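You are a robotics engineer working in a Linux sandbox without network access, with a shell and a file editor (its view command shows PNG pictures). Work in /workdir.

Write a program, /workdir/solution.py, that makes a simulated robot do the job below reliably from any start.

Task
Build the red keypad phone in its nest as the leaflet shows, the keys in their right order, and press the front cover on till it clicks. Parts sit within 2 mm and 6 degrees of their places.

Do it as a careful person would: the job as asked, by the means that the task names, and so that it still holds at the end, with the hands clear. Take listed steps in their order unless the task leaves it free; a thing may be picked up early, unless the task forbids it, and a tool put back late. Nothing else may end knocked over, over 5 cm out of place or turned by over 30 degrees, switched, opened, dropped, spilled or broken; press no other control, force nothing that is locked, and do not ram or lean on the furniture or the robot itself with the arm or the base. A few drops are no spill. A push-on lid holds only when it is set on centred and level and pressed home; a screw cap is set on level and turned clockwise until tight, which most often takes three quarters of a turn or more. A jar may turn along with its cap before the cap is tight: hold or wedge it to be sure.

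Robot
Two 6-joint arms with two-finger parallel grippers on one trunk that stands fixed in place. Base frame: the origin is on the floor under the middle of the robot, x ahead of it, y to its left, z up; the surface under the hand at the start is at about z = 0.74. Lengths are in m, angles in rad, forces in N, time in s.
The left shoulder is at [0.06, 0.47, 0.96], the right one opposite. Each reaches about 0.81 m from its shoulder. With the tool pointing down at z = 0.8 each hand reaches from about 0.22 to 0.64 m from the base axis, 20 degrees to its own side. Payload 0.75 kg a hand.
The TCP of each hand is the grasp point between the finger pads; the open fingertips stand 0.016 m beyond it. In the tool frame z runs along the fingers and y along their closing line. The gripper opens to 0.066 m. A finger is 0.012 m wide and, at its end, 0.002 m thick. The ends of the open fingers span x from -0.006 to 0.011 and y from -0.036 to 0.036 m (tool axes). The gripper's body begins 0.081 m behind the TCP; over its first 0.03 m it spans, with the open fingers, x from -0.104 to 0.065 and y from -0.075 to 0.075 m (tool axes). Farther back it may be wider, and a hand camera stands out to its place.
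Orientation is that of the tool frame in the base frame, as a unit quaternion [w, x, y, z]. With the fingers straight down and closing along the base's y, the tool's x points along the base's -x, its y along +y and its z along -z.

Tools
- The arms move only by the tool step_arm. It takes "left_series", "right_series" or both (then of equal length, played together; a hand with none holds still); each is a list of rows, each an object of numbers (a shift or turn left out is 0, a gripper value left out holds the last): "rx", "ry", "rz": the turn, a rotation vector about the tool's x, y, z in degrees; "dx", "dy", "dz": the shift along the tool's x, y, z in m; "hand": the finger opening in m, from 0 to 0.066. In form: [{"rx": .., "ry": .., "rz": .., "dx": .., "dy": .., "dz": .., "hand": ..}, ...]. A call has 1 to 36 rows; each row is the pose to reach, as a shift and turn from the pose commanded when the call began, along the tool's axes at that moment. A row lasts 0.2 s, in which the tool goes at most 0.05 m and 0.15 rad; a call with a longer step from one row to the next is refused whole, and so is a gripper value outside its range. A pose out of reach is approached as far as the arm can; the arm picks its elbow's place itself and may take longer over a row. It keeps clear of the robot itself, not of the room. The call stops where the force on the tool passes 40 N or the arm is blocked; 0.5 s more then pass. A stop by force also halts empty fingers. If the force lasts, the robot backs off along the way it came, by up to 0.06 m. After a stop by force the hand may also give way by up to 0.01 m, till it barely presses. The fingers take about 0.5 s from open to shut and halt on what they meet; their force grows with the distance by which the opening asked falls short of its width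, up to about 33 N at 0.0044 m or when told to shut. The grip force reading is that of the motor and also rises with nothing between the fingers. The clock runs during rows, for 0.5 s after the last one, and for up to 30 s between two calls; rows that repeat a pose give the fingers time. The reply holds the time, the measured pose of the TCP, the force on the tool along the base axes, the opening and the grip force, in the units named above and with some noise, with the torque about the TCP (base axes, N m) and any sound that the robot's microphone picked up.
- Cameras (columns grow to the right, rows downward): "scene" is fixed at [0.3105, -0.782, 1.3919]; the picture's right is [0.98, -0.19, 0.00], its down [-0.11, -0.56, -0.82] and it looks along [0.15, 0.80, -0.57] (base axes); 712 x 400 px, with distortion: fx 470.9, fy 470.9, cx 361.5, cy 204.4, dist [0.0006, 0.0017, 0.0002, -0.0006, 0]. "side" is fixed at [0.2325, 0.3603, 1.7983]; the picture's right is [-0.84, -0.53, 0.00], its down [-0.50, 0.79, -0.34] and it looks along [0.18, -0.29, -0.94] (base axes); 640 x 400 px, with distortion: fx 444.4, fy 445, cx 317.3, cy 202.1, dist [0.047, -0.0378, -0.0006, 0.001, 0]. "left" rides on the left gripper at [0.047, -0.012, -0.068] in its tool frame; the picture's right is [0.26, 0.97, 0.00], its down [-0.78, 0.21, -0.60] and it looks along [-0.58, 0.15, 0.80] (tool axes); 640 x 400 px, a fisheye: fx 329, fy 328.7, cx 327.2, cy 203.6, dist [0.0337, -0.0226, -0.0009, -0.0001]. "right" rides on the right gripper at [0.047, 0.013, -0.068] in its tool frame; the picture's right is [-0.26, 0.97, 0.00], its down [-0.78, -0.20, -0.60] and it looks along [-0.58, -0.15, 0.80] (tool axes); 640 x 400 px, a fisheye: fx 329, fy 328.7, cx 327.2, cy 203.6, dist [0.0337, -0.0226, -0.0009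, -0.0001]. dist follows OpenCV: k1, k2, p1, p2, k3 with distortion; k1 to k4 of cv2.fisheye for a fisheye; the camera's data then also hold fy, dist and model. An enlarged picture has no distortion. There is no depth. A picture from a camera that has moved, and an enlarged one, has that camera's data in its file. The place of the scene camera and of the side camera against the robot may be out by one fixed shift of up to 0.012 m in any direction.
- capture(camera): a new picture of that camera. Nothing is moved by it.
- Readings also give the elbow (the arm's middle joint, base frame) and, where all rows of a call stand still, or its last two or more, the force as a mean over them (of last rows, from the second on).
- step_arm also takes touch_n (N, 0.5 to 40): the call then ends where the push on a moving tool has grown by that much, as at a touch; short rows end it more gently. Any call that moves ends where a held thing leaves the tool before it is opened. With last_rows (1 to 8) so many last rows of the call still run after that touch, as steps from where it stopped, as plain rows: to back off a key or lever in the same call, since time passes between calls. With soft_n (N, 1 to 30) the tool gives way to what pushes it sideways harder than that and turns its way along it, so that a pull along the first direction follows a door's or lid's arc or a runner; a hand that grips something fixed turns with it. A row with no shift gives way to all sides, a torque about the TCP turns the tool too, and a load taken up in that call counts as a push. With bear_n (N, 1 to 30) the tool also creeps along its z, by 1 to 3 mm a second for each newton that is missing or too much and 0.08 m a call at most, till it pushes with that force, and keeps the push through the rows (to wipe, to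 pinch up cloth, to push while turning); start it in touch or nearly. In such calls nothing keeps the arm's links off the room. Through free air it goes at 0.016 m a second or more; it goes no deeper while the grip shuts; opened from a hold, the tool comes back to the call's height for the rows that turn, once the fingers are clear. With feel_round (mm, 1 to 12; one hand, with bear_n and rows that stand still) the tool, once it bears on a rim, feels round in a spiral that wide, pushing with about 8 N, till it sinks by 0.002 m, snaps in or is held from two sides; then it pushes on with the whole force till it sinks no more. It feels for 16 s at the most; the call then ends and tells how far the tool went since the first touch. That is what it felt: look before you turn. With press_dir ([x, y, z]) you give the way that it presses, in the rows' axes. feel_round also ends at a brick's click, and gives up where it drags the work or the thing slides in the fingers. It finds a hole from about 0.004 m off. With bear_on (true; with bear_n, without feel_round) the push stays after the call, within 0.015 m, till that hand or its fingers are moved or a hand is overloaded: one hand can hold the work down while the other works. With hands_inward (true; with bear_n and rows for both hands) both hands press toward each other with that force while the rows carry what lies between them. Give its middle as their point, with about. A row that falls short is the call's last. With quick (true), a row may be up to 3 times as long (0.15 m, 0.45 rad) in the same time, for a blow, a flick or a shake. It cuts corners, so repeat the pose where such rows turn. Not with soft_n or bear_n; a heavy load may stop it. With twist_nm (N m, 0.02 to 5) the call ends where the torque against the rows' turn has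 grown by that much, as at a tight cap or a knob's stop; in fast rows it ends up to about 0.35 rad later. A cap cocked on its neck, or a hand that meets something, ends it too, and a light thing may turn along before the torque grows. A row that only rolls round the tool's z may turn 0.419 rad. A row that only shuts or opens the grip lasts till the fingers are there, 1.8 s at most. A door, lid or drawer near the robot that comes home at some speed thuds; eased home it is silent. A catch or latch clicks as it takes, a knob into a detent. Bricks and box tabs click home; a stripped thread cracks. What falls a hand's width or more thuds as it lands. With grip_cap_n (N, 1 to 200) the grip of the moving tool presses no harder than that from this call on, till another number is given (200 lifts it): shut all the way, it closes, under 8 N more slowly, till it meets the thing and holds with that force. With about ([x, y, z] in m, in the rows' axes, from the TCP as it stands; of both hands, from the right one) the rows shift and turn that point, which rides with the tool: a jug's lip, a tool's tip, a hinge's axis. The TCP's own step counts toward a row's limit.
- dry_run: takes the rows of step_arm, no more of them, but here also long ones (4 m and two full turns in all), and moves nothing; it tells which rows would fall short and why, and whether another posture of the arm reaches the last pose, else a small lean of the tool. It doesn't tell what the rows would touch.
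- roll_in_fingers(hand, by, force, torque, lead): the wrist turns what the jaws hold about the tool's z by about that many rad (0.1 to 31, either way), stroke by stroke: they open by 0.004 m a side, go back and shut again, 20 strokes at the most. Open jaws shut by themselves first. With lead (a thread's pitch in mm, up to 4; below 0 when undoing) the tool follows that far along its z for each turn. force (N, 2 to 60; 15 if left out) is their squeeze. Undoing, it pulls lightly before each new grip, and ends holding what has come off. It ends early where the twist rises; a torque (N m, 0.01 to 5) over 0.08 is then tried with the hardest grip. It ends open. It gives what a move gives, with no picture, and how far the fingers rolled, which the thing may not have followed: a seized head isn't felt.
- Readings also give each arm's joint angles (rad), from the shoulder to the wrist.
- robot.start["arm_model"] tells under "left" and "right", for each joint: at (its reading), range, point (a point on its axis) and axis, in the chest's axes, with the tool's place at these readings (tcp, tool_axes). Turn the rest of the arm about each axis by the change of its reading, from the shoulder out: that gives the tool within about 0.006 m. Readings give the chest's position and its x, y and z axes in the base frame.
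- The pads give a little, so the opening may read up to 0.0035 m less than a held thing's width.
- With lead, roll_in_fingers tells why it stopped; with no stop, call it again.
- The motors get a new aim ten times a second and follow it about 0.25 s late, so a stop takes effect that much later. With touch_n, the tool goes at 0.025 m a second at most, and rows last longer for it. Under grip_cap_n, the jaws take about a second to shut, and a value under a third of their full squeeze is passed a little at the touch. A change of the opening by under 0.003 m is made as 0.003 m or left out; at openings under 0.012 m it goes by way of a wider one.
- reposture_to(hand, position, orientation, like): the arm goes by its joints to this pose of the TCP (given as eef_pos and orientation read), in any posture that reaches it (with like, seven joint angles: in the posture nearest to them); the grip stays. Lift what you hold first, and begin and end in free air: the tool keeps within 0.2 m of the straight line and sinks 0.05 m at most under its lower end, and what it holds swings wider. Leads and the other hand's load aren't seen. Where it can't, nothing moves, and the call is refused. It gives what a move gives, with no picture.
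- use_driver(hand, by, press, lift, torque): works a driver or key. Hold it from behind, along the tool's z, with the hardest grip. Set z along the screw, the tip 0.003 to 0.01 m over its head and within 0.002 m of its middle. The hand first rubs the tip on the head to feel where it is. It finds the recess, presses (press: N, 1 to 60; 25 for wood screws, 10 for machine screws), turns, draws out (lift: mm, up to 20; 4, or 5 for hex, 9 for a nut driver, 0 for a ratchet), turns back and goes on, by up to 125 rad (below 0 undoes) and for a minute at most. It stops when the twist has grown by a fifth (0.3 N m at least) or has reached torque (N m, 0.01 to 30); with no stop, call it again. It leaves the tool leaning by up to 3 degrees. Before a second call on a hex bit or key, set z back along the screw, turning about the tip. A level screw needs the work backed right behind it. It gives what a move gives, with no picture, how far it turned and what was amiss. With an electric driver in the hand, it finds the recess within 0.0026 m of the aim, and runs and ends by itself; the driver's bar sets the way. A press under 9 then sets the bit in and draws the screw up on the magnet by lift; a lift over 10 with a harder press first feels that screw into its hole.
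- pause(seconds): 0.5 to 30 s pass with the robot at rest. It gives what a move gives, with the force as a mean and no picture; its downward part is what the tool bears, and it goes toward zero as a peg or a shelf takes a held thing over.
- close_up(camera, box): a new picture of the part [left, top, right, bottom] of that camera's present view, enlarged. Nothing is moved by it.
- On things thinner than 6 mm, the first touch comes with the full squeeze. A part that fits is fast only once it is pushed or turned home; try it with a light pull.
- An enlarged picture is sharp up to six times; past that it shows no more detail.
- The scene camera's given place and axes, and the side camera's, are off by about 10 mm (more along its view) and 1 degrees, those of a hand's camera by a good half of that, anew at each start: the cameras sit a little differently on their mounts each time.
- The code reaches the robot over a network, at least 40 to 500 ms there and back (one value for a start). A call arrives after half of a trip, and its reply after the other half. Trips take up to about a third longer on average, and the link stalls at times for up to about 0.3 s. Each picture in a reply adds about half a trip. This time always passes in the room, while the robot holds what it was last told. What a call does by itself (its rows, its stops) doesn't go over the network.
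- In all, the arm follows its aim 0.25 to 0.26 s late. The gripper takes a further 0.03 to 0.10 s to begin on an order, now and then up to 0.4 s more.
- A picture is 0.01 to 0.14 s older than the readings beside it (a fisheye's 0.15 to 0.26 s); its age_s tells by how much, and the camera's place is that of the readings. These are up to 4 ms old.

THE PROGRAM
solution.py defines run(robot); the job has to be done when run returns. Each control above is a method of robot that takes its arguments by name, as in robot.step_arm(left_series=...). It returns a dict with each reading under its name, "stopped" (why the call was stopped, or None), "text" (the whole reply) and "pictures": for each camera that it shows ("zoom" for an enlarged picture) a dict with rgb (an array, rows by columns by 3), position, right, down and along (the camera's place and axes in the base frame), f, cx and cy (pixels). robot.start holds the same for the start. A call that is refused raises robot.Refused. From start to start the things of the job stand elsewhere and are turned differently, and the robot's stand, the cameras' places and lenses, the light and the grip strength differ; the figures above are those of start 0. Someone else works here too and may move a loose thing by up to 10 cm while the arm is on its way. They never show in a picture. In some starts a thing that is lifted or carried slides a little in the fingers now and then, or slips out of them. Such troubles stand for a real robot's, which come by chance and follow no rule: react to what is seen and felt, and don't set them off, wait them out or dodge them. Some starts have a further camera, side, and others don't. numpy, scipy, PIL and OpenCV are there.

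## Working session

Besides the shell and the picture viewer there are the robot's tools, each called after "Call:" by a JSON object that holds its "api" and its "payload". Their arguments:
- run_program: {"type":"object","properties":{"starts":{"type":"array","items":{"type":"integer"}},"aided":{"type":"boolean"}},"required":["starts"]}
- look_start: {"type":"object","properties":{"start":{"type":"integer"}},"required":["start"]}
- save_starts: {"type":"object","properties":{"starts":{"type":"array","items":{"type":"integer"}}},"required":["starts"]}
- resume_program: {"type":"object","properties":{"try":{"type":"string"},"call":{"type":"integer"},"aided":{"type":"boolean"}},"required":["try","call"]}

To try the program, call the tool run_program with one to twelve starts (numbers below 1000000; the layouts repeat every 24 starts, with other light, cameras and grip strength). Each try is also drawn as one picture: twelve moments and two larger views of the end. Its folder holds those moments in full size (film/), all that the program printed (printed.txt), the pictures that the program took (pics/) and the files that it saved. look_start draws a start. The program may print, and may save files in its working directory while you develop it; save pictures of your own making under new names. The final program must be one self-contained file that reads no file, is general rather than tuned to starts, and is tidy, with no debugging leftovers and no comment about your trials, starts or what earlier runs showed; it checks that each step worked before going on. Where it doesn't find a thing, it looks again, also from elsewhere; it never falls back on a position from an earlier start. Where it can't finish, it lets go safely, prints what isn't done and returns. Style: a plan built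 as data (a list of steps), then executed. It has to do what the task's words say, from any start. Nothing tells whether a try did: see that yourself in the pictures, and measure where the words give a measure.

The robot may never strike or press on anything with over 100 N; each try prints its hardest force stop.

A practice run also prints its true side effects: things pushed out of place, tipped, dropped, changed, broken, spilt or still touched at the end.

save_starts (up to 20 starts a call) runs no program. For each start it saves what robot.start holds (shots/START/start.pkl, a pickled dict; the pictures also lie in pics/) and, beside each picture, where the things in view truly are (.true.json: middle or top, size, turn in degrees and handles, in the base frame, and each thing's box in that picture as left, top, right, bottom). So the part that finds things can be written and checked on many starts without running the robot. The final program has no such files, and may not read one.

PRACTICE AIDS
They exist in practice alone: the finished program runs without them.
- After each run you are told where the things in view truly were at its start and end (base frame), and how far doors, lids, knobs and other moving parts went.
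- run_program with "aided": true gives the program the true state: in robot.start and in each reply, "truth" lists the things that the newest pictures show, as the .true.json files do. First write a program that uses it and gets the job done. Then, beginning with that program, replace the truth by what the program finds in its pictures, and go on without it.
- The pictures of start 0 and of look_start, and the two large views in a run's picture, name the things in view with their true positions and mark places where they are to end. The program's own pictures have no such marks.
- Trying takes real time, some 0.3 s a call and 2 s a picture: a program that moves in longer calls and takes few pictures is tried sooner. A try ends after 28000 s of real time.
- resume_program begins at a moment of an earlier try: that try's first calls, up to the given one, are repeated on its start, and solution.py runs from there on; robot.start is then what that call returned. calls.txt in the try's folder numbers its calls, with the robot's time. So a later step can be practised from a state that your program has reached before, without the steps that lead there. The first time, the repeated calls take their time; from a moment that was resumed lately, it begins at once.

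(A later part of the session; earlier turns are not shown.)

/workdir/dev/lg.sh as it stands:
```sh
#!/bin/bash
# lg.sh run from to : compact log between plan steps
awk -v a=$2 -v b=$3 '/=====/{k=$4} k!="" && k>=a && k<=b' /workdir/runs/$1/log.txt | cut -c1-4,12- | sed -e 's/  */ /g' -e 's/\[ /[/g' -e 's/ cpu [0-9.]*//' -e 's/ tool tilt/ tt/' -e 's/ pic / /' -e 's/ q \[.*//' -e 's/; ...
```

```bash
cd /workdir && cat src/6_planner.py src/8_run.py; sed -n 1,75p dev/hook.py | cut -c1-220
```

```text
# ---------------------------------------------------------------- planning grasps

WIDEST_GRASP = 0.057
TIP_WIDTH = 0.01
OVERLAP = 1.2 * MM
PICK_MARGINS = ((5 * MM, 0.0), (3.5 * MM, 0.6), (2.2 * MM, 1.8))
LEANS = np.arange(-45, 46, 5) * DEG
RELEASE = 4.5 * MM
HOVER = 0.03
STAGING_NEAR = np.array([0.35, 0.02])
STAGING_COST = 5.0
TURNS_LEFT = {"top": 0, "near side": 1, "far side": 1, "foot": 2}
GAZE = unit(TIP - CAMERA_MOUNT["left"][:3, 3] * (1, 0, 1))

# Bars that can be pinched apart from a part's outline, as (middle, size) in mm.
BARS = {"front cover": (((24.9, -24), (6.2, 44)), ((-24.9, -24), (6.2, 44)), ((0, -57), (34, 9.9)))}
# Low walls by which a thin part can be lifted, as (middle, size, room beside them for a fingertip) in mm.
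WALLS = {"board": (((0, 11.85), (45.9, 7.6), 1.4), ((0, 52.4), (17.9, 9.9), 3.5),
                   ((19.15, 27), (7.6, 37.9), 3.5), ((-19.15, 27), (7.6, 37.9), 3.5))}
WALL_HEIGHT = 2 * MM


@dataclass
class Grasp:
    """The tool's pose in a part's frame, the part's width between the fingers, and how poor a grasp that is.

    The fingers reach so deep down the part's sides, which are so thick. A grasp that is askew needs
    more room than its width, and may turn the part till it is held squarely. In a grasp with a ledge,
    the fingertips are set down on the part itself, that far from its walls.
    """
    hold: np.ndarray
    width: float
    cost: float = 0.0
    depth: float = 0.0
    thick: float = 0.0
    room: float = 0.0
    square: np.ndarray = None
    ledge: float = 0.0


@dataclass
class Move:
    """A part is taken by this arm with this grasp, and put down in its seat or, for now, on the table."""
    cost: float
    arm: Arm
    grasp: Grasp
    opening: float
    target: np.ndarray
    to_seat: bool


def shallowness(depth):
    return (4 * MM / np.clip(depth, 0.3 * MM, 5 * MM)) ** 2 + 120 * max(1.6 - depth / MM, 0)


def pinches(length, width, thick, leans):
    """Ways to pinch a block across its width, in a frame on the middle of its top: the grasp and the spot pinched."""
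    depths = [thick] + ([thick + 2.2 * MM] if thick < 4 * MM else []) + [
        depth for depth in np.array([2.2, 3, 3.7, 4.5, 6]) * MM if depth < thick - 0.4 * MM]
    farthest = length / 2 - 8 * MM
    steps = round(farthest / (7 * MM if width < 0.02 else 12 * MM))
    offsets = np.linspace(-farthest, farthest, 2 * steps + 1) if steps > 0 else [0.0]
    for lean, offset, depth in itertools.product(leans, offsets, depths):
        tool = tool_pose((0, 0, 0), 0, lean)
        downhill = np.array([-np.sign(tool[2, 0] + 1e-9), 0, 0])
        touching = min(TIP_WIDTH, depth / (abs(np.sin(lean)) + 1e-9))
        corner, middle = carry(tool, [TIP + downhill * TIP_WIDTH / 2, TIP + downhill * (TIP_WIDTH - touching) / 2])
        tool[:3, 3] = offset - middle[0], 0, -depth - corner[2]
        cost = shallowness(min(depth, thick + OVERLAP)) + 1.5 * (1 - touching / TIP_WIDTH) + 3 * abs(offset) / length
        yield Grasp(tool, width, cost, depth, thick), np.array([offset, 0, -depth / 2])


def blocks_of(name, face, with_bars):
    """What can be pinched when this face is up: a frame on its top with y across it, its length, width and thickness."""
    shape = SHAPES[name]
    to_part = inverse(pose(FACES[face], -FACES[face] @ shape.middle))
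    extent = np.abs(FACES[face] @ shape.size)
    blocks = [((0, 0), extent[:2])] + [np.array(bar) * MM for bar in BARS.get(name, ()) if with_bars]
    for (centre, size), yaw in itertools.product(blocks, range(0, 360, 15 if (name, face) == ("motor", "top") else 90)):
        length, width = size[::-1] if yaw % 180 == 90 else size
        if width < WIDEST_GRASP and (size is blocks[0][1] or width < length):
            yield to_part @ pose(about_z(yaw * DEG), [*centre, extent[2] / 2]), length, width, extent[2]


def wall_grasps(name):
    shape = SHAPES[name]
    for (centre, size, ledge), back in itertools.product(WALLS.get(name, ()), (0, np.pi)):
        frame = pose(about_z(back + np.pi / 2 * (size[0] > size[1])), np.array([*centre, 0]) * MM + UP * shape.size[2])
        lever = abs(frame[:3, 3] @ frame[:3, 0])
        for grasp, _ in pinches(min(size) * MM, max(size) * MM, WALL_HEIGHT, LEANS):
            if grasp.depth == WALL_HEIGHT:
                yield replace(grasp, hold=shifted(frame, UP * WALL_HEIGHT) @ grasp.hold, ledge=ledge * MM,
                              cost=grasp.cost + 30 * lever + 2 / ledge)


@functools.cache
def square_grasps(name, face):
    return [replace(grasp, hold=frame @ grasp.hold) for frame, *block in blocks_of(name, face, False)
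            for grasp, _ in pinches(*block, LEANS)] + list(wall_grasps(name))


def askew_grasps(name, face, source):
    """Grasps with the hand rolled and turned against the part: level with the table, or leaning far for reach."""
    for frame, length, width, thick in blocks_of(name, face, True):
        up = (source @ frame)[2, :3]
        pitch, bank = np.arctan2(up[0], up[2]), np.arctan2(-up[1], up[2])
        twists = list(itertools.product(np.arange(-24, 25, 8) * DEG, repeat=2))
        for leans, turns in (((-20, 0, 14, 28), [(bank, 0.0)]), ((-50, -42, 25, 34, 41), twists)):
            pinched = pinches(length, width, thick, np.array(leans) * DEG + pitch)
            for (grasp, spot), (roll, skew) in itertools.product(pinched, turns):
                across = width * np.cos(roll)
                room = width / np.cos(skew) - across + 0.025 * np.tan(abs(skew)) + thick * np.tan(abs(roll))
                sunk = pose(None, -UP * width / 2 * np.sin(abs(roll)) * (width > 0.012))
                if across + room < WIDEST_GRASP and abs(roll) + abs(skew) < 41 * DEG:
                    yield Grasp(frame @ turned_about(spot, about_z(skew) @ about_x(roll)) @ sunk @ grasp.hold, across,
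                                grasp.cost + 1 + (5 + 150 * width) * np.hypot(roll, skew), grasp.depth, thick, room,
                                frame @ grasp.hold)


def resting(shape, rotation, spot):
    """The pose of a shape that is turned so and touches a surface at this spot."""
    corners = (shape.corners - shape.middle) @ rotation.T
    return pose(rotation, spot - UP * corners[:, 2].min() - rotation @ shape.middle)


class Planner:
    """Chooses how to take one part and where to put it, in the workplace as it is known now."""

    def __init__(self, place, step):
        self.place, self.step, self.name, self.shape = place, step, step.part, SHAPES[step.part]
        self.others = place.loose_things(step.part)
        self.terrains = [place.table.ground(self.others), relief_of(place.phone, place.nest)]
        self.seat = place.seat_of(step.part)
        self.rise = (step.guide + 1) * MM + 0.004 * self.shape.radius
        tilts = np.array([-1, -0.55, 0.55, 1]) * 1.1 * MM / self.shape.radius if self.shape.radius < 0.03 else ()
        self.seats = [(0.0, self.seat)] + [
            (2 * abs(tilt) * self.shape.radius / MM, resting(self.shape, self.seat[:3, :3] @ about(tilt), self.seat[:3, 3]))
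            for about in (about_x, about_y) for tilt in tilts]

    def gaps(self, points):
        return np.minimum(*(terrain.gaps(points) for terrain in self.terrains))

    def posture_cost(self, arm, tool):
        joints = arm.solve(tool, 0.02)
        if joints is None or arm.solve(shifted(tool, UP * HOVER)) is None:
            return np.inf
        room = self.gaps(carry(tool, PALM)).min()
        if room < 0.003:
            return np.inf
        return (20 * max(joints[1] - 1.14, 0) + 25 * max(1.1 - joints[2], 0) ** 2 + 3 * max(0.55 - joints[4], 0)
                + 0.3 * abs(joints[3]) + 3 * max(abs(joints[5]) - 2.7, 0) + 120 * max(0.018 - room, 0)
                + 3 * (1 + tool[2, 2]) + 5 * (1 + tool[2, :3] @ GAZE) ** 2)

    def pick_cost(self, arm, grasp, source):
        """What speaks against taking the part so, and how far to open the fingers for it."""
        tool, table = source @ grasp.hold, self.place.table.height
        cost = self.posture_cost(arm, tool) if abs(tool[2, 1]) < 0.6 else np.inf
        if cost == np.inf:
            return np.inf, WIDE_OPEN
        tips, foot = carry(tool, finger_points(grasp.width))[:, 2].min(), carry(source, self.shape.corners)[:, 2].min()
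        if tips < table - 1.5 * MM:
            return np.inf, WIDE_OPEN
        edges = carry(grasp.hold, TIP + np.outer((-0.5, 0.5), (0, grasp.width, 0))) * (1, 1, 0)
        ground = np.clip(carry(source, edges)[:, 2].min(), table, table + 1.5 * MM)
        depth = min(grasp.depth, grasp.thick + OVERLAP)
        cost += shallowness(min(depth, grasp.depth - max(ground - tips, 0))) - shallowness(depth)
        if foot > table + 2.5 * MM and self.shape.radius < 0.02:
            cost += 5 * max(foot + 0.5 * MM - tips, 0) / MM
        choices = []
        for margin, extra in [(grasp.ledge, 0.0)] if grasp.ledge else PICK_MARGINS:
            opening = min(round(grasp.width + grasp.room + 2 * margin, 4), WIDE_OPEN)
            points = carry(grasp.hold, finger_points(opening))
            hits = np.clip(-(self.gaps(carry(source, points)) + 0.8 * MM) / (2.5 * MM), 0, 1)
            if grasp.ledge:
                hits *= (np.abs(points[:, :2]) > self.shape.size[:2] / 2 + 2 * MM).any(axis=1)
            choices.append((cost + extra + 6 * hits.max() + 40 * hits.mean(), opening))
        return min(choices)

    def finger_room(self, grasp, target):
        """The least gap under the fingers as they let the part go in this pose."""
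        points = np.vstack([finger_points(grasp.width + extra, margin=0.6) for extra in (0.0, RELEASE)])
        return self.gaps(carry(target @ grasp.hold, points)).min()

    def put_cost(self, arm, grasp, target, good_room, least_room):
        cost = self.posture_cost(arm, target @ grasp.hold)
        room = self.finger_room(grasp, target) if cost < np.inf else 0.0
        return cost + 1.3 * max(good_room - room, 0) / MM if room >= least_room else np.inf

    def seating(self, arm, grasp, slack=0.0):
        """The cost of seating the part with this grasp, and its pose then: level, or a little tilted for reach."""
        best = np.inf, self.seat
        for extra, target in self.seats:
            if extra < best[0] - 2:
                hidden = 8 * (1 + (target @ grasp.hold)[2, :3] @ GAZE) ** 2 + 3 * (grasp.width < 8 * MM)
                cost = self.put_cost(arm, grasp, shifted(target, UP * self.rise), 2 * MM, -1 * MM - slack)
                best = min(best, (extra + hidden + cost, target), key=lambda way: way[0])
        return best

    def release_over(self, grasp, target):
        """Where the part is let go: clear of its guides, and with the fingers clear of the phone."""
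        above = shifted(target, UP * self.rise)
        return shifted(above, UP * max(0.5 * MM - self.finger_room(grasp, above), 0))

    def seatings(self):
        """The moves that seat the part, without the cost of picking it up, the cheapest first."""
        moves = []
        for arm, grasp in itertools.product(self.place.arms.values(), square_grasps(self.name, "top")):
            cost, target = self.seating(arm, grasp)
            if cost < np.inf:
                moves.append(Move(grasp.cost + cost, arm, grasp, WIDE_OPEN, target, True))
        if not moves:
            raise Trouble("no arm reaches the seat of the %s" % self.name)
        return sorted(moves, key=lambda move: move.cost)

    def stagings(self):
        """Poses on the table from which the part can go on, as (cost of the rest, pose), the cheapest first."""
        spots = self.place.table.open_spots(self.shape.radius + 0.025, STAGING_NEAR, self.others)
        options, onward = [], [move for move in self.seatings if move.grasp.depth <= move.grasp.thick][:15]
        for spot, yaw, face in itertools.product(spots, np.arange(0, 360, 30) * DEG, faces_of(self.name)):
            target = resting(self.shape, about_z(yaw) @ FACES[face], spot)
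            if face == "top":
                rest = min((move.cost + self.pick_cost(move.arm, move.grasp, target)[0] for move in onward), default=np.inf)
            else:
                rest = self.seatings[0].cost + 25 * TURNS_LEFT[face]
            rest += STAGING_COST + 40 * max(STAGING_NEAR[0] - spot[0], 0)
            options.append((rest, target))
            for (axis, about), steps in itertools.product(((1, about_x), (0, about_y)), (-2, -1, 1, 2)):
                lean = steps * min(15 * DEG, 0.01 / np.abs(FACES[face] @ self.shape.size)[axis])
                if face == "top" or (abs(steps), axis) == (1, 1):
                    options.append((rest + 2.1 * abs(steps), resting(self.shape, about_z(yaw) @ about(lean) @ FACES[face], spot)))
        return sorted(options, key=lambda option: option[0])

    def via_table(self, picks, best):
        """The best of a given move and those that follow one of these picks by putting the part on the table."""
        picks = sorted(picks, key=lambda pick: pick.cost)[:400]
        for rest, target in self.stagings:
            for pick in picks:
                if pick.cost + rest >= best.cost:
                    break
                if target[2, :3] @ pick.grasp.hold[:3, 2] < -0.6:
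                    cost = pick.cost + rest + self.put_cost(pick.arm, pick.grasp, target, 0.0, -6 * MM)
                    if cost < best.cost:
                        best = Move(cost, pick.arm, pick.grasp, pick.opening, target, False)
        return best

    def best_move(self, source, failed):
        """The best move from where the part lies. Grasps like the (hold, blame) pairs that failed count as worse."""
        source = shifted(source, UP * (self.place.table.height - self.place.table.height_under(self.shape, source)))

        def picked(arm, grasp):
            cost, opening = self.pick_cost(arm, grasp, source)
            for other, blame in failed if cost < np.inf else ():
                unlike = difference(grasp.hold, other) / np.repeat([0.012, 0.4], 3)
                cost += blame * np.exp(-unlike @ unlike)
            return Move(grasp.cost + cost, arm, grasp, opening, None, False)

        best = Move(np.inf, None, None, WIDE_OPEN, None, False)
        for move in self.seatings:
            if move.cost < best.cost:
                pick = picked(move.arm, move.grasp)
                cost = move.cost + pick.cost - move.grasp.cost
                if cost < best.cost:
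                    best = Move(cost, move.arm, move.grasp, pick.opening, move.target, True)
        faces = [face for face in faces_of(self.name) if source[2, :3] @ FACES[face][2] > 0.4]
        arms = [arm for arm in self.place.arms.values() if np.linalg.norm((source[:3, 3] - SHOULDER[arm.side])[:2]) < 0.82]
        for grasps_of, extra in ((square_grasps, 3), (functools.partial(askew_grasps, source=source), 9)):
            if best.cost > self.seatings[0].cost + STAGING_COST + extra:
                picks = (picked(arm, grasp) for face in faces for grasp in grasps_of(self.name, face) for arm in arms)
                best = self.via_table([pick for pick in picks if pick.cost < np.inf], best)
        if best.cost == np.inf:
            raise Trouble("no hand can take the %s where it lies" % self.name)
        return best

    def anywhere(self, arm, grasp):
        """A pose on the table for the part as it hangs in the fingers now."""
        rotation = (arm.tool @ inverse(grasp.hold))[:3, :3]
        spots = self.place.table.open_spots(self.shape.radius + 0.025, STAGING_NEAR, self.others)
        return min((resting(self.shape, about_z(yaw) @ rotation, spot) for spot in spots for yaw in np.arange(24) * 15 * DEG),
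                   key=lambda target: self.posture_cost(arm, target @ grasp.hold))

    def move_as_held(self, arm, grasp, to_seat):
        """Where to put the part, given how it has come to sit in the fingers."""
        cost, target = self.seating(arm, grasp, 0.8 * MM)
        best = Move(cost if to_seat else np.inf, arm, grasp, WIDE_OPEN, target, True)
        if best.cost == np.inf:
            best = self.via_table([Move(0.0, arm, grasp, WIDE_OPEN, None, False)], best)
        if best.cost == np.inf:
            raise Trouble("the %s cannot be put down as it is held" % self.name)
        return best


# ---------------------------------------------------------------- pressing

PRESS_FORCES = range(8, 49, 4)


def pressing_pose(place, step, spot):
    """The arm and the tool pose for pressing a spot with the lower edge of the shut fingertips, and that edge."""
    planner, ways = Planner(place, SEATS[step.part]), []
    for arm, yaw, lean in itertools.product(place.arms.values(), np.arange(0, 360, 15) * DEG, np.arange(15, 41, 5) * DEG):
        tool = tool_pose((0, 0, 0), yaw, lean)
        edge = TIP - (np.sign(tool[2, 0]) * TIP_WIDTH / 2, 0, 0)
        tool[:3, 3] = spot - carry(tool, edge)
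        ways.append((planner.posture_cost(arm, tool) + planner.posture_cost(arm, shifted(tool, -UP * 0.05)), arm, tool, edge))
    cost, *way = min(ways, key=lambda way: way[0])
    if cost == np.inf:
        raise Trouble("no hand reaches the %s to press it" % step.part)
    return way


def press_at(place, step, point):
    """Press one point of a seated part harder and harder till it clicks."""
    shape, seat = SHAPES[step.part], place.seat_of(step.part)
    spot = carry(seat, np.append(np.array(point) * MM, shape.size[2]))
    arm, tool, edge = pressing_pose(place, step, spot)
    place.use(arm.side).go(arm.solve(shifted(tool, UP * HOVER)), WIDE_OPEN)
    picture = arm.photo(spot, shape.radius)
    seen = fit(picture, shape, Estimate(seat, PHONE_DOUBT), [(place.phone, place.nest)])
    if conviction(picture, step.part, seen) <= 0:
        return
    arm.grip(0.0)
    clicks = arm.clicks
    arm.land(seen.pose @ inverse(seat) @ tool, edge[None], 0.8 * MM)
    touching = arm.joints
    with contextlib.suppress(Stopped):
        for force in PRESS_FORCES:
            arm.push(touching, edge, force)
            if arm.clicks > clicks:
                break
    arm.push(touching, edge, 0.0)
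    arm.swing(edge, 8 * MM)
    arm.slide(shifted(arm.tool, UP * HOVER))


def press_home(place, step):
    """Press at one point after another till the part has clicked; if it will not, set it on anew."""
    for point in step.points:
        press_at(place, step, point)
        if any(arm.clicks for arm in place.arms.values()):
            place.pressed.append(step.part)
            return
    place.unseat(step.part)
    Handling(place, SEATS[step.part]).move(place.locate(step.part))


# ---------------------------------------------------------------- the job

MOST_STOPS = 6


def is_done(place, step):
    return step.part in (place.seated if isinstance(step, Seat) else place.pressed)


def carry_out(place, step):
    if isinstance(step, Seat):
        Handling(place, step).advance()
    else:
        press_home(place, step)


def work(place):
    """Always go on with the first step that is not done: a part that has left its seat comes up again."""
    stops = 0
    while step := next((step for step in PLAN if not is_done(place, step)), None):
        try:
            carry_out(place, step)
        except Stopped:
            stops += 1
            if stops > MOST_STOPS:
                raise


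def run(robot):
    place = Workplace(robot)
    try:
        for side in place.arms:
            place.calibrate(side)
        place.survey()
        work(place)
    except Trouble as trouble:
        undone = ["%s the %s" % (type(step).__name__.lower(), step.part) for step in PLAN if not is_done(place, step)]
        print("Stopped: %s. Not done: %s." % (trouble, ", ".join(undone)))
    for arm in place.arms.values():
        with contextlib.suppress(Trouble):
            arm.park()


# ---- dev hooks
import pickle,os,time,traceback,sys,copy
np.set_printoptions(linewidth=220,suppress=True,precision=1)
META=[]; SEEN=[]; LOGF=open('log.txt','w'); G=dict(calls=0,t=0,truth={},sounds=[])
TRUE={'red back shell':'back shell','white battery':'battery','ringer speaker':'speaker','vibration motor':'motor','motor':'motor','earpiece':'earpiece','keypad board':'board','key frame':'key frame','small display':'dis
def log(*a): print('%4d %6.1f'%(G['calls'],G['t']),*a,file=LOGF,flush=True)
def dump(name,x): pickle.dump(x,open(name,'wb'))
def P(p): return '[%.1f %.1f %.1f|y%.1f t%.1f]'%(*(p[:3,3]*1e3),yaw_of(p)/DEG,tilt_of(p)/DEG)
def D(a,b):
    d=difference(a,b); return '(%.2f %.2f %.2f|%.1f %.1f %.1f)'%(*(d[:3]*1e3),*(d[3:]/DEG))
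class Proxy:
    def __init__(s,r): s.r=r; s.start=r.start; s.Refused=r.Refused
    def __getattr__(s,n):
        f=getattr(s.r,n)
        def g(**k):
            x=f(**k); G['calls']+=1; G['t']=x.get('time',G['t'])
            if x.get('truth'): G['truth']=x['truth']
            extra={a:b for a,b in x.items() if 'joints allow' not in a and 'cx and cy' not in a and not a.startswith(('left_','right_','chest')) and a not in('time','text','pictures','truth','stopped','stops so far')}
            if extra or x.get('stopped'): log('   !!',n,x.get('stopped'),str(extra)[:300])
            return x
        return g
def truth(name):
    T=G['truth']
    for t in (T if isinstance(T,list) else []):
        if TRUE.get(t.get('name'))==name: return 'T[%.0f %.0f %.0f|y%.0f t%.0f]'%(t['centre'][0]*1e3,t['centre'][1]*1e3,t['foot_top_z'][0]*1e3,t['yaw'],t['tilt'])
_photo=Arm.photo
def photo(self,*a,**k):
    p=_photo(self,*a,**k); p.number=len(META); G['pic']=p.number
    META.append(dict(side=self.side,focal=p.focal,centre=p.centre,camera=p.camera,read=self.read_joints,opening=self.opening,tool=self.tool,time=self.reply['time'],by=sys._getframe(1).f_code.co_name,truth=G['truth']))
    dump('meta.pkl',META); return p
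Arm.photo=photo
def wrap(cls,name,after=None,before=None):
    f=getattr(cls,name)
    def g(self,*a,**k):
        if before: before(self,*a,**k)
        c,t=G['calls'],time.process_time()
        try: r=f(self,*a,**k)
        except Trouble as e:
            if not getattr(e,'told',0): log('  TROUBLE in',name,type(e).__name__,e,'pic',G.get('pic')); e.told=1
            raise
        G['n'],G['cpu']=G['calls']-c,time.process_time()-t
        if after: after(self,r,*a,**k)
        return r
    setattr(cls,name,g)
def note(name,p): SEEN.append((G.get('pic'),name,p)); dump('seen.pkl',SEEN)
def mv(m):
    h=m.grasp.hold
    return '%s%s%s c%.1f w%.0f o%.0f lean%.0f tip%s'%(m.arm.side[0],'L' if m.grasp.ledge else '' if m.grasp.square is None else '~','>seat' if m.to_seat else '>'+face_up(m.target),m.cost,m.grasp.width*1e3,m.opening*1e3,n
def cal_after(w,r,side):
    c=w.calibration; n=c.numbers; k=12*list(w.arms).index(side)
    log('cal',side,'off',n[k:k+6]/DEG,'mount',n[k+6:k+9]*1e3,n[k+9:k+12]/DEG,'nest',P(c.nest),'res',np.sqrt((c.misses(n)[30:].reshape(-1,6)**2).mean(1)))
wrap(Workplace,'calibrate',cal_after)
wrap(Workplace,'survey',lambda w,r:log('survey pic',G['pic'],'cpu %.0f missing'%G['cpu'],[n for n in SEATS if n not in w.loose and n not in w.seated]))
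def insp(w,r,name,guess):
    s=w.loose[name][0] if r else guess
    note(name,s.pose); log(' inspect',name,r,'pic',G['pic'],P(s.pose),'%.2f'%s.score,'off '+D(w.seat_of(name),s.pose)+' ps %.2f %.2f'%(G['ps'],G['ss']) if np.linalg.norm((w.seat_of(name)-s.pose)[:3,3])<0.03 else '','cpu 
wrap(Workplace,'inspect',insp)
wrap(Workplace,'look_round',lambda w,r,name,c:log(' look_round',name,len(r)))
wrap(Planner,'best_move',lambda s,r,*a:log(' plan',mv(r),'cpu %.1f'%G['cpu']))
wrap(Planner,'move_as_held',lambda s,r,*a:log(' as held',mv(r),'room %.1f'%(s.finger_room(r.grasp,shifted(r.target,UP*s.rise*r.to_seat))*1e3)))
def sight(h,r,pic,g,*x): note(h.name,r.pose); log('  see pic',G['pic'],P(r.pose),'%.2f'%r.score,'d',D(g[0].pose,r.pose),truth(h.name) or '')
wrap(Handling,'sight',sight)
def sup(h,r):
    s=h.place.seat_of(h.name); p=h.arm.tool@h.held.pose; note(h.name,p); log('  phone pic',G['pic'],D(s,r@s),'%.2f %.2f'%(G.get('ps',0),G.get('ss',0)),'part off',D(r@s,p),truth(h.name) or '')
wrap(Handling,'sight_phone',sup)
_fit=fit
def fit(pic,shape,*a,**k):
    r=_fit(pic,shape,*a,**k)
    if shape.size[1]>0.16: G['ps']=r.score; G['ss']=0
    elif a and a[0].covariance is SUPPORT_DOUBT: G['ss']=r.score
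    return r
_rev=Workplace.review
def review(w,*a):
```

```bash
cd /workdir/dev && ./lg.sh 028_start0 10 10 | cut -c1-200 | head -50
```

```text
 824 ===== 10 row 456 (resume at call 824)
 831 inspect row 456 True 162 [657.1 -165.5 742.7|y-87.1 t0.3] 0.6 T[652 -168 740|y-87 t0]
 831 plan r>top c12.4 w41 o48 lean30 tip[0. 0.4 4.2] tt 30 [290.0 120.0 741.7|y0.0 t0.0]
 835 see 163 [657.1 -165.8 743.0|y-87.1 t0.2] 0.8 d (0.2 -0.0 0.2|-0.1 -0.1 0.0) T[652 -168 740|y-87 t0]
 838 settle n 2 miss [0.3 0.4 1.9 -0.2 -0.1 0.2]
 859 settle n 20 miss [-1.1 1. -1.4 -0.1 0.5 0.4]
 860 grip 0.0 -> 40.2 F 11.8
 863 see 164 [653.8 -166.6 770.1|y-87.1 t1.7] 0.7 d (0.3 -0.7 1.2|-1.1 -1.2 -0.1) T[649 -168 766|y-87 t0]
 863 as held r>top c10.4 w41 o66 lean31 tip[-0.3 0.2 2.8] tt 32 [290.0 120.0 741.7|y0.0 t0.0] room -0.9
 867 settle n 0 miss [-1.6 0.7 0.8 -0.3 0.1 0.1]
 868 land short -1.0 miss [-1.8 0.6 1. -0.2 0. 0.2]
 879 inspect row 456 True 166 [291.0 119.5 741.4|y0.0 t1.0] 0.6 T[287 119 740|y0 t0]
 879 plan l>seat c1.7 w41 o51 lean15 tip[0. 0. 3.] tt 15 [515.8 79.1 759.7|y-90.0 t0.1]
 882 see 167 [291.0 119.6 741.3|y-0.0 t0.8] 0.7 d (-0.0 0.0 -0.1|-0.2 -0.1 -0.0) T[287 119 740|y0 t0]
 883 settle n 0 miss [0.5 0.2 -1.5 0.2 0.1 -0. ]
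 884 settle n 0 miss [-0.1 0.6 -0.3 0.3 0.1 0.1]
 885 grip 0.0 -> 40.3 F 11.7
 888 see 168 [292.7 119.3 769.4|y0.6 t0.5] 0.7 d (0.1 -0.2 -0.3|-0.5 -0.5 0.6) T[288 119 768|y1 t0]
 888 as held l>seat c0.3 w41 o66 lean15 tip[-0.1 -1.4 3. ] tt 15 [515.8 79.1 759.7|y-90.0 t0.1] room 2.4
 892 see 169 [517.4 80.6 771.6|y-91.5 t12.6] 0.5 d (-1.1 2.2 3.0|10.8 7.0 -2.3) T[511 78 766|y-90 t1]
 892 phone 169 (0.4 -0.2 0.3|-0.1 0.4 0.2) 0.5 0.6 part off (-1.9 1.8 11.6|10.5 6.8 -2.4) T[511 78 766|y-90 t1]
 899 settle n 6 miss [-0.2 0.5 0.6 0.2 0.1 0.1]
 901 TROUBLE in sight Lost the row 456 is not where it should be 170
 902 grip 0.0 -> 40.3 F 11.7
 905 settle n 0 miss [0.4 0.6 -0.2 0.3 -0.1 -0. ]
 906 land short 0.4 miss [1.1 0. -0.4 -0.7 -0.6 0.2]
 916 inspect row 456 True 172 [230.1 80.7 741.0|y92.7 t3.5] 0.6 T[225 81 740|y93 t0]
 916 plan l>seat c2.6 w41 o51 lean-15 tip[0. 0. 3.] tt 15 [515.8 79.1 759.7|y-90.0 t0.1]
 919 see 173 [229.9 80.8 741.7|y92.7 t2.7] 0.6 d (0.1 0.0 0.6|0.8 0.0 0.0) T[225 81 740|y93 t0]
 920 settle n 0 miss [0.2 -0.1 -2.2 0. 0.1 0.3]
 922 settle n 1 miss [0.2 0.8 -0. 0.2 0.1 0. ]
 923 grip 0.0 -> 40.3 F 11.6
 926 TROUBLE in sight Lost the row 456 is not where it should be 174
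 927 grip 0.0 -> 40.3 F 11.8
 928 Traceback (most recent call last):
 Fiution.py", line 2301, in move
 ck(move, seen)
 ~~^^^^^^^^^^^^
 Fiution.py", line 2452, in g
 f(self,*a,**k)
 ~^^^^^^^^^^^^^
 Fiution.py", line 2231, in pick
 asure_hold(self.photo(self.held.moved(arm.tool)), [self.held, *squared])
 ~~~~~~~~~~^^^^^^^^^^^^^^^^^^^^^^^^^^^^^^^^^^^^^^^^^^^^^^^^^^^^^^^^^^^^^^
 Fiution.py", line 2184, in measure_hold
 ld = self.sight(picture, guesses, shift, NO_DOUBT).moved(inverse(tool))
 ~~~~~~~~~~^^^^^^^^^^^^^^^^^^^^^^^^^^^^^^^^^^^
 Fiution.py", line 2452, in g
 f(self,*a,**k)
 ~^^^^^^^^^^^^^
```

```bash
cd /workdir/dev && export OMP_NUM_THREADS=1 OPENBLAS_NUM_THREADS=1 && cat mp.py lib.py | cut -c1-200 && python mp.py 3 520 028_start0:168,169,170,173,174,167
```

```text
# mp.py cols size run:pic ... (pic negative = plain; suffix z = zoom on estimate)
from lib import *
cols,size=int(sys.argv[1]),int(sys.argv[2]); ims=[];lab=[]
for a in sys.argv[3:]:
    run,ks=a.split(':'); get,M=pics(run); S=pickle.load(open('/workdir/runs/%s/seen.pkl'%run,'rb'))
    for k in ks.split(','):
        i=abs(int(k.rstrip('z'))); p=get(i); sc=[(SHAPES.get(n,NEST),q) for j,n,q in S if j==i or (j==i+1 and M[i]['by']=='look' and M[i+1]['by']=='look')][-1:]
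        if k[-1]=='z':
            c=p.pixels(carry(sc[0][1],sc[0][0].middle)); r=int(p.scale_at(sc[0][1][:3,3])*(sc[0][0].radius*1.1+0.006)); z=size/2/r
            p=Picture(cv2.warpAffine(p.rgb,np.array([[z,0,size/2-z*c[0]],[0,z,size/2-z*c[1]]]),(size,size),flags=cv2.INTER_CUBIC),p.focal*z,(p.centre-c)*z+size/2,p.camera,p.hiding)
        if k[0]=='-': sc=[]
        if not sc: p.hiding=()
        ims.append(draw(p,sc,size)); lab.append('%s %d %s'%(run.split('start')[1],i,M[i]['by']))
sheet(ims,cols,lab)
import glob,sys,json,pickle,time,os
for f in sorted(glob.glob('/workdir/src/*.py')): exec(compile(open(f).read(),f,'exec'))
np.set_printoptions(linewidth=200,suppress=True,precision=2)
def load(path):
    p=json.load(open(path[:-4]+'.json'))
    return Picture(cv2.imread(path)[...,::-1].copy(),p['f'],np.array([p['cx'],p['cy']]),pose(turn(turn_vector(np.array([p['right'],p['down'],p['along']]).T)),p['position']))
def draw(pic,scene,size=None):
    ids,lut,_=render(pic,scene); im=cv2.resize(np.uint8(pic.rgb),None,fx=2,fy=2,interpolation=cv2.INTER_CUBIC)
    e=(ids!=np.roll(ids,1,0))|(ids!=np.roll(ids,1,1))
    if size and size<600: e=e|np.roll(e,1,0)|np.roll(e,1,1)
    im[e]=(255,0,255)
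    return im if size is None else cv2.resize(im,(size,size*im.shape[0]//im.shape[1]),interpolation=cv2.INTER_AREA)
def save(im,path='/workdir/dev/v.png'): cv2.imwrite(path,np.ascontiguousarray(np.uint8(im)[...,::-1]))
def sheet(ims,cols,labels=None):
    h=max(i.shape[0] for i in ims); w=max(i.shape[1] for i in ims); W=np.zeros(((len(ims)+cols-1)//cols*h,cols*w,3),np.uint8)
    for k,i in enumerate(ims):
        W[k//cols*h:k//cols*h+i.shape[0],k%cols*w:k%cols*w+i.shape[1]]=i
        if labels: 
            for c,t in(((0,0,0),3),((255,255,0),1)): cv2.putText(W,labels[k],(k%cols*w+3,k//cols*h+14),0,0.45,c,t)
    save(W)
TRUE={'red back shell':'back shell','white battery':'battery','ringer speaker':'speaker','vibration motor':'motor','motor':'motor','earpiece':'earpiece','keypad board':'board','key frame':'key frame',
class Same:
    posed=staticmethod(lambda p:p)
def pics(run):
    d='/workdir/runs/'+run; M=pickle.load(open(d+'/meta.pkl','rb')); F=sorted(glob.glob(d+'/pics/*_zoom.png'),key=lambda f:int(os.path.basename(f).split('_')[0]))
    def get(i):
        m=M[i]; p=Picture(cv2.imread(F[i])[...,::-1].copy(),m['focal'],m['centre'],m['camera'],[(fingers_shape(m['opening'],0,65,0.5),m['tool'])]); p.meta=m; p.number=i; p.arm=Same; return p
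    return get,M
class FakeRobot:
    def __init__(s): s.start=pickle.load(open('/workdir/shots/0/start.pkl','rb'))
def state(path):
    src=open('/workdir/dev/hook.py').read(); g=dict(globals()); g['G']={}
    exec(src[src.index('def load_state'):src.index('def carry_out')],g); return g['load_state'](FakeRobot(),'/workdir/runs/'+path)
def P(p): return '[%.1f %.1f %.1f|y%.1f t%.1f]'%(*(p[:3,3]*1e3),yaw_of(p)/DEG,tilt_of(p)/DEG)
def zoom(p,sh,pl,size=400,m=0.002):
    c=p.pixels(carry(pl,sh.middle)); r=int(p.scale_at(pl[:3,3])*(sh.radius*1.0+m)); z=size/2/r
    return Picture(cv2.warpAffine(p.rgb,np.array([[z,0,size/2-z*c[0]],[0,z,size/2-z*c[1]]]),(size,size),flags=cv2.INTER_CUBIC),p.focal*z,(p.centre-c)*z+size/2,p.camera,())
def show(p,sh,pl,size=400,m=0.004,plain=False): return cv2.resize(draw(zoom(p,sh,pl,size,m),[] if plain else [(sh,pl)]),(size,size),interpolation=cv2.INTER_AREA)
def survey_pics(run,w):
    get,M=pics(run); last=int([l for l in open('/workdir/runs/%s/log.txt'%run) if 'survey pic' in l][0].split('pic')[1].split()[0])
    first=max(i for i,m in enumerate(M) if m['by']=='calibrate')+8
    return [get(i) for i in range(first,last+1)]
```

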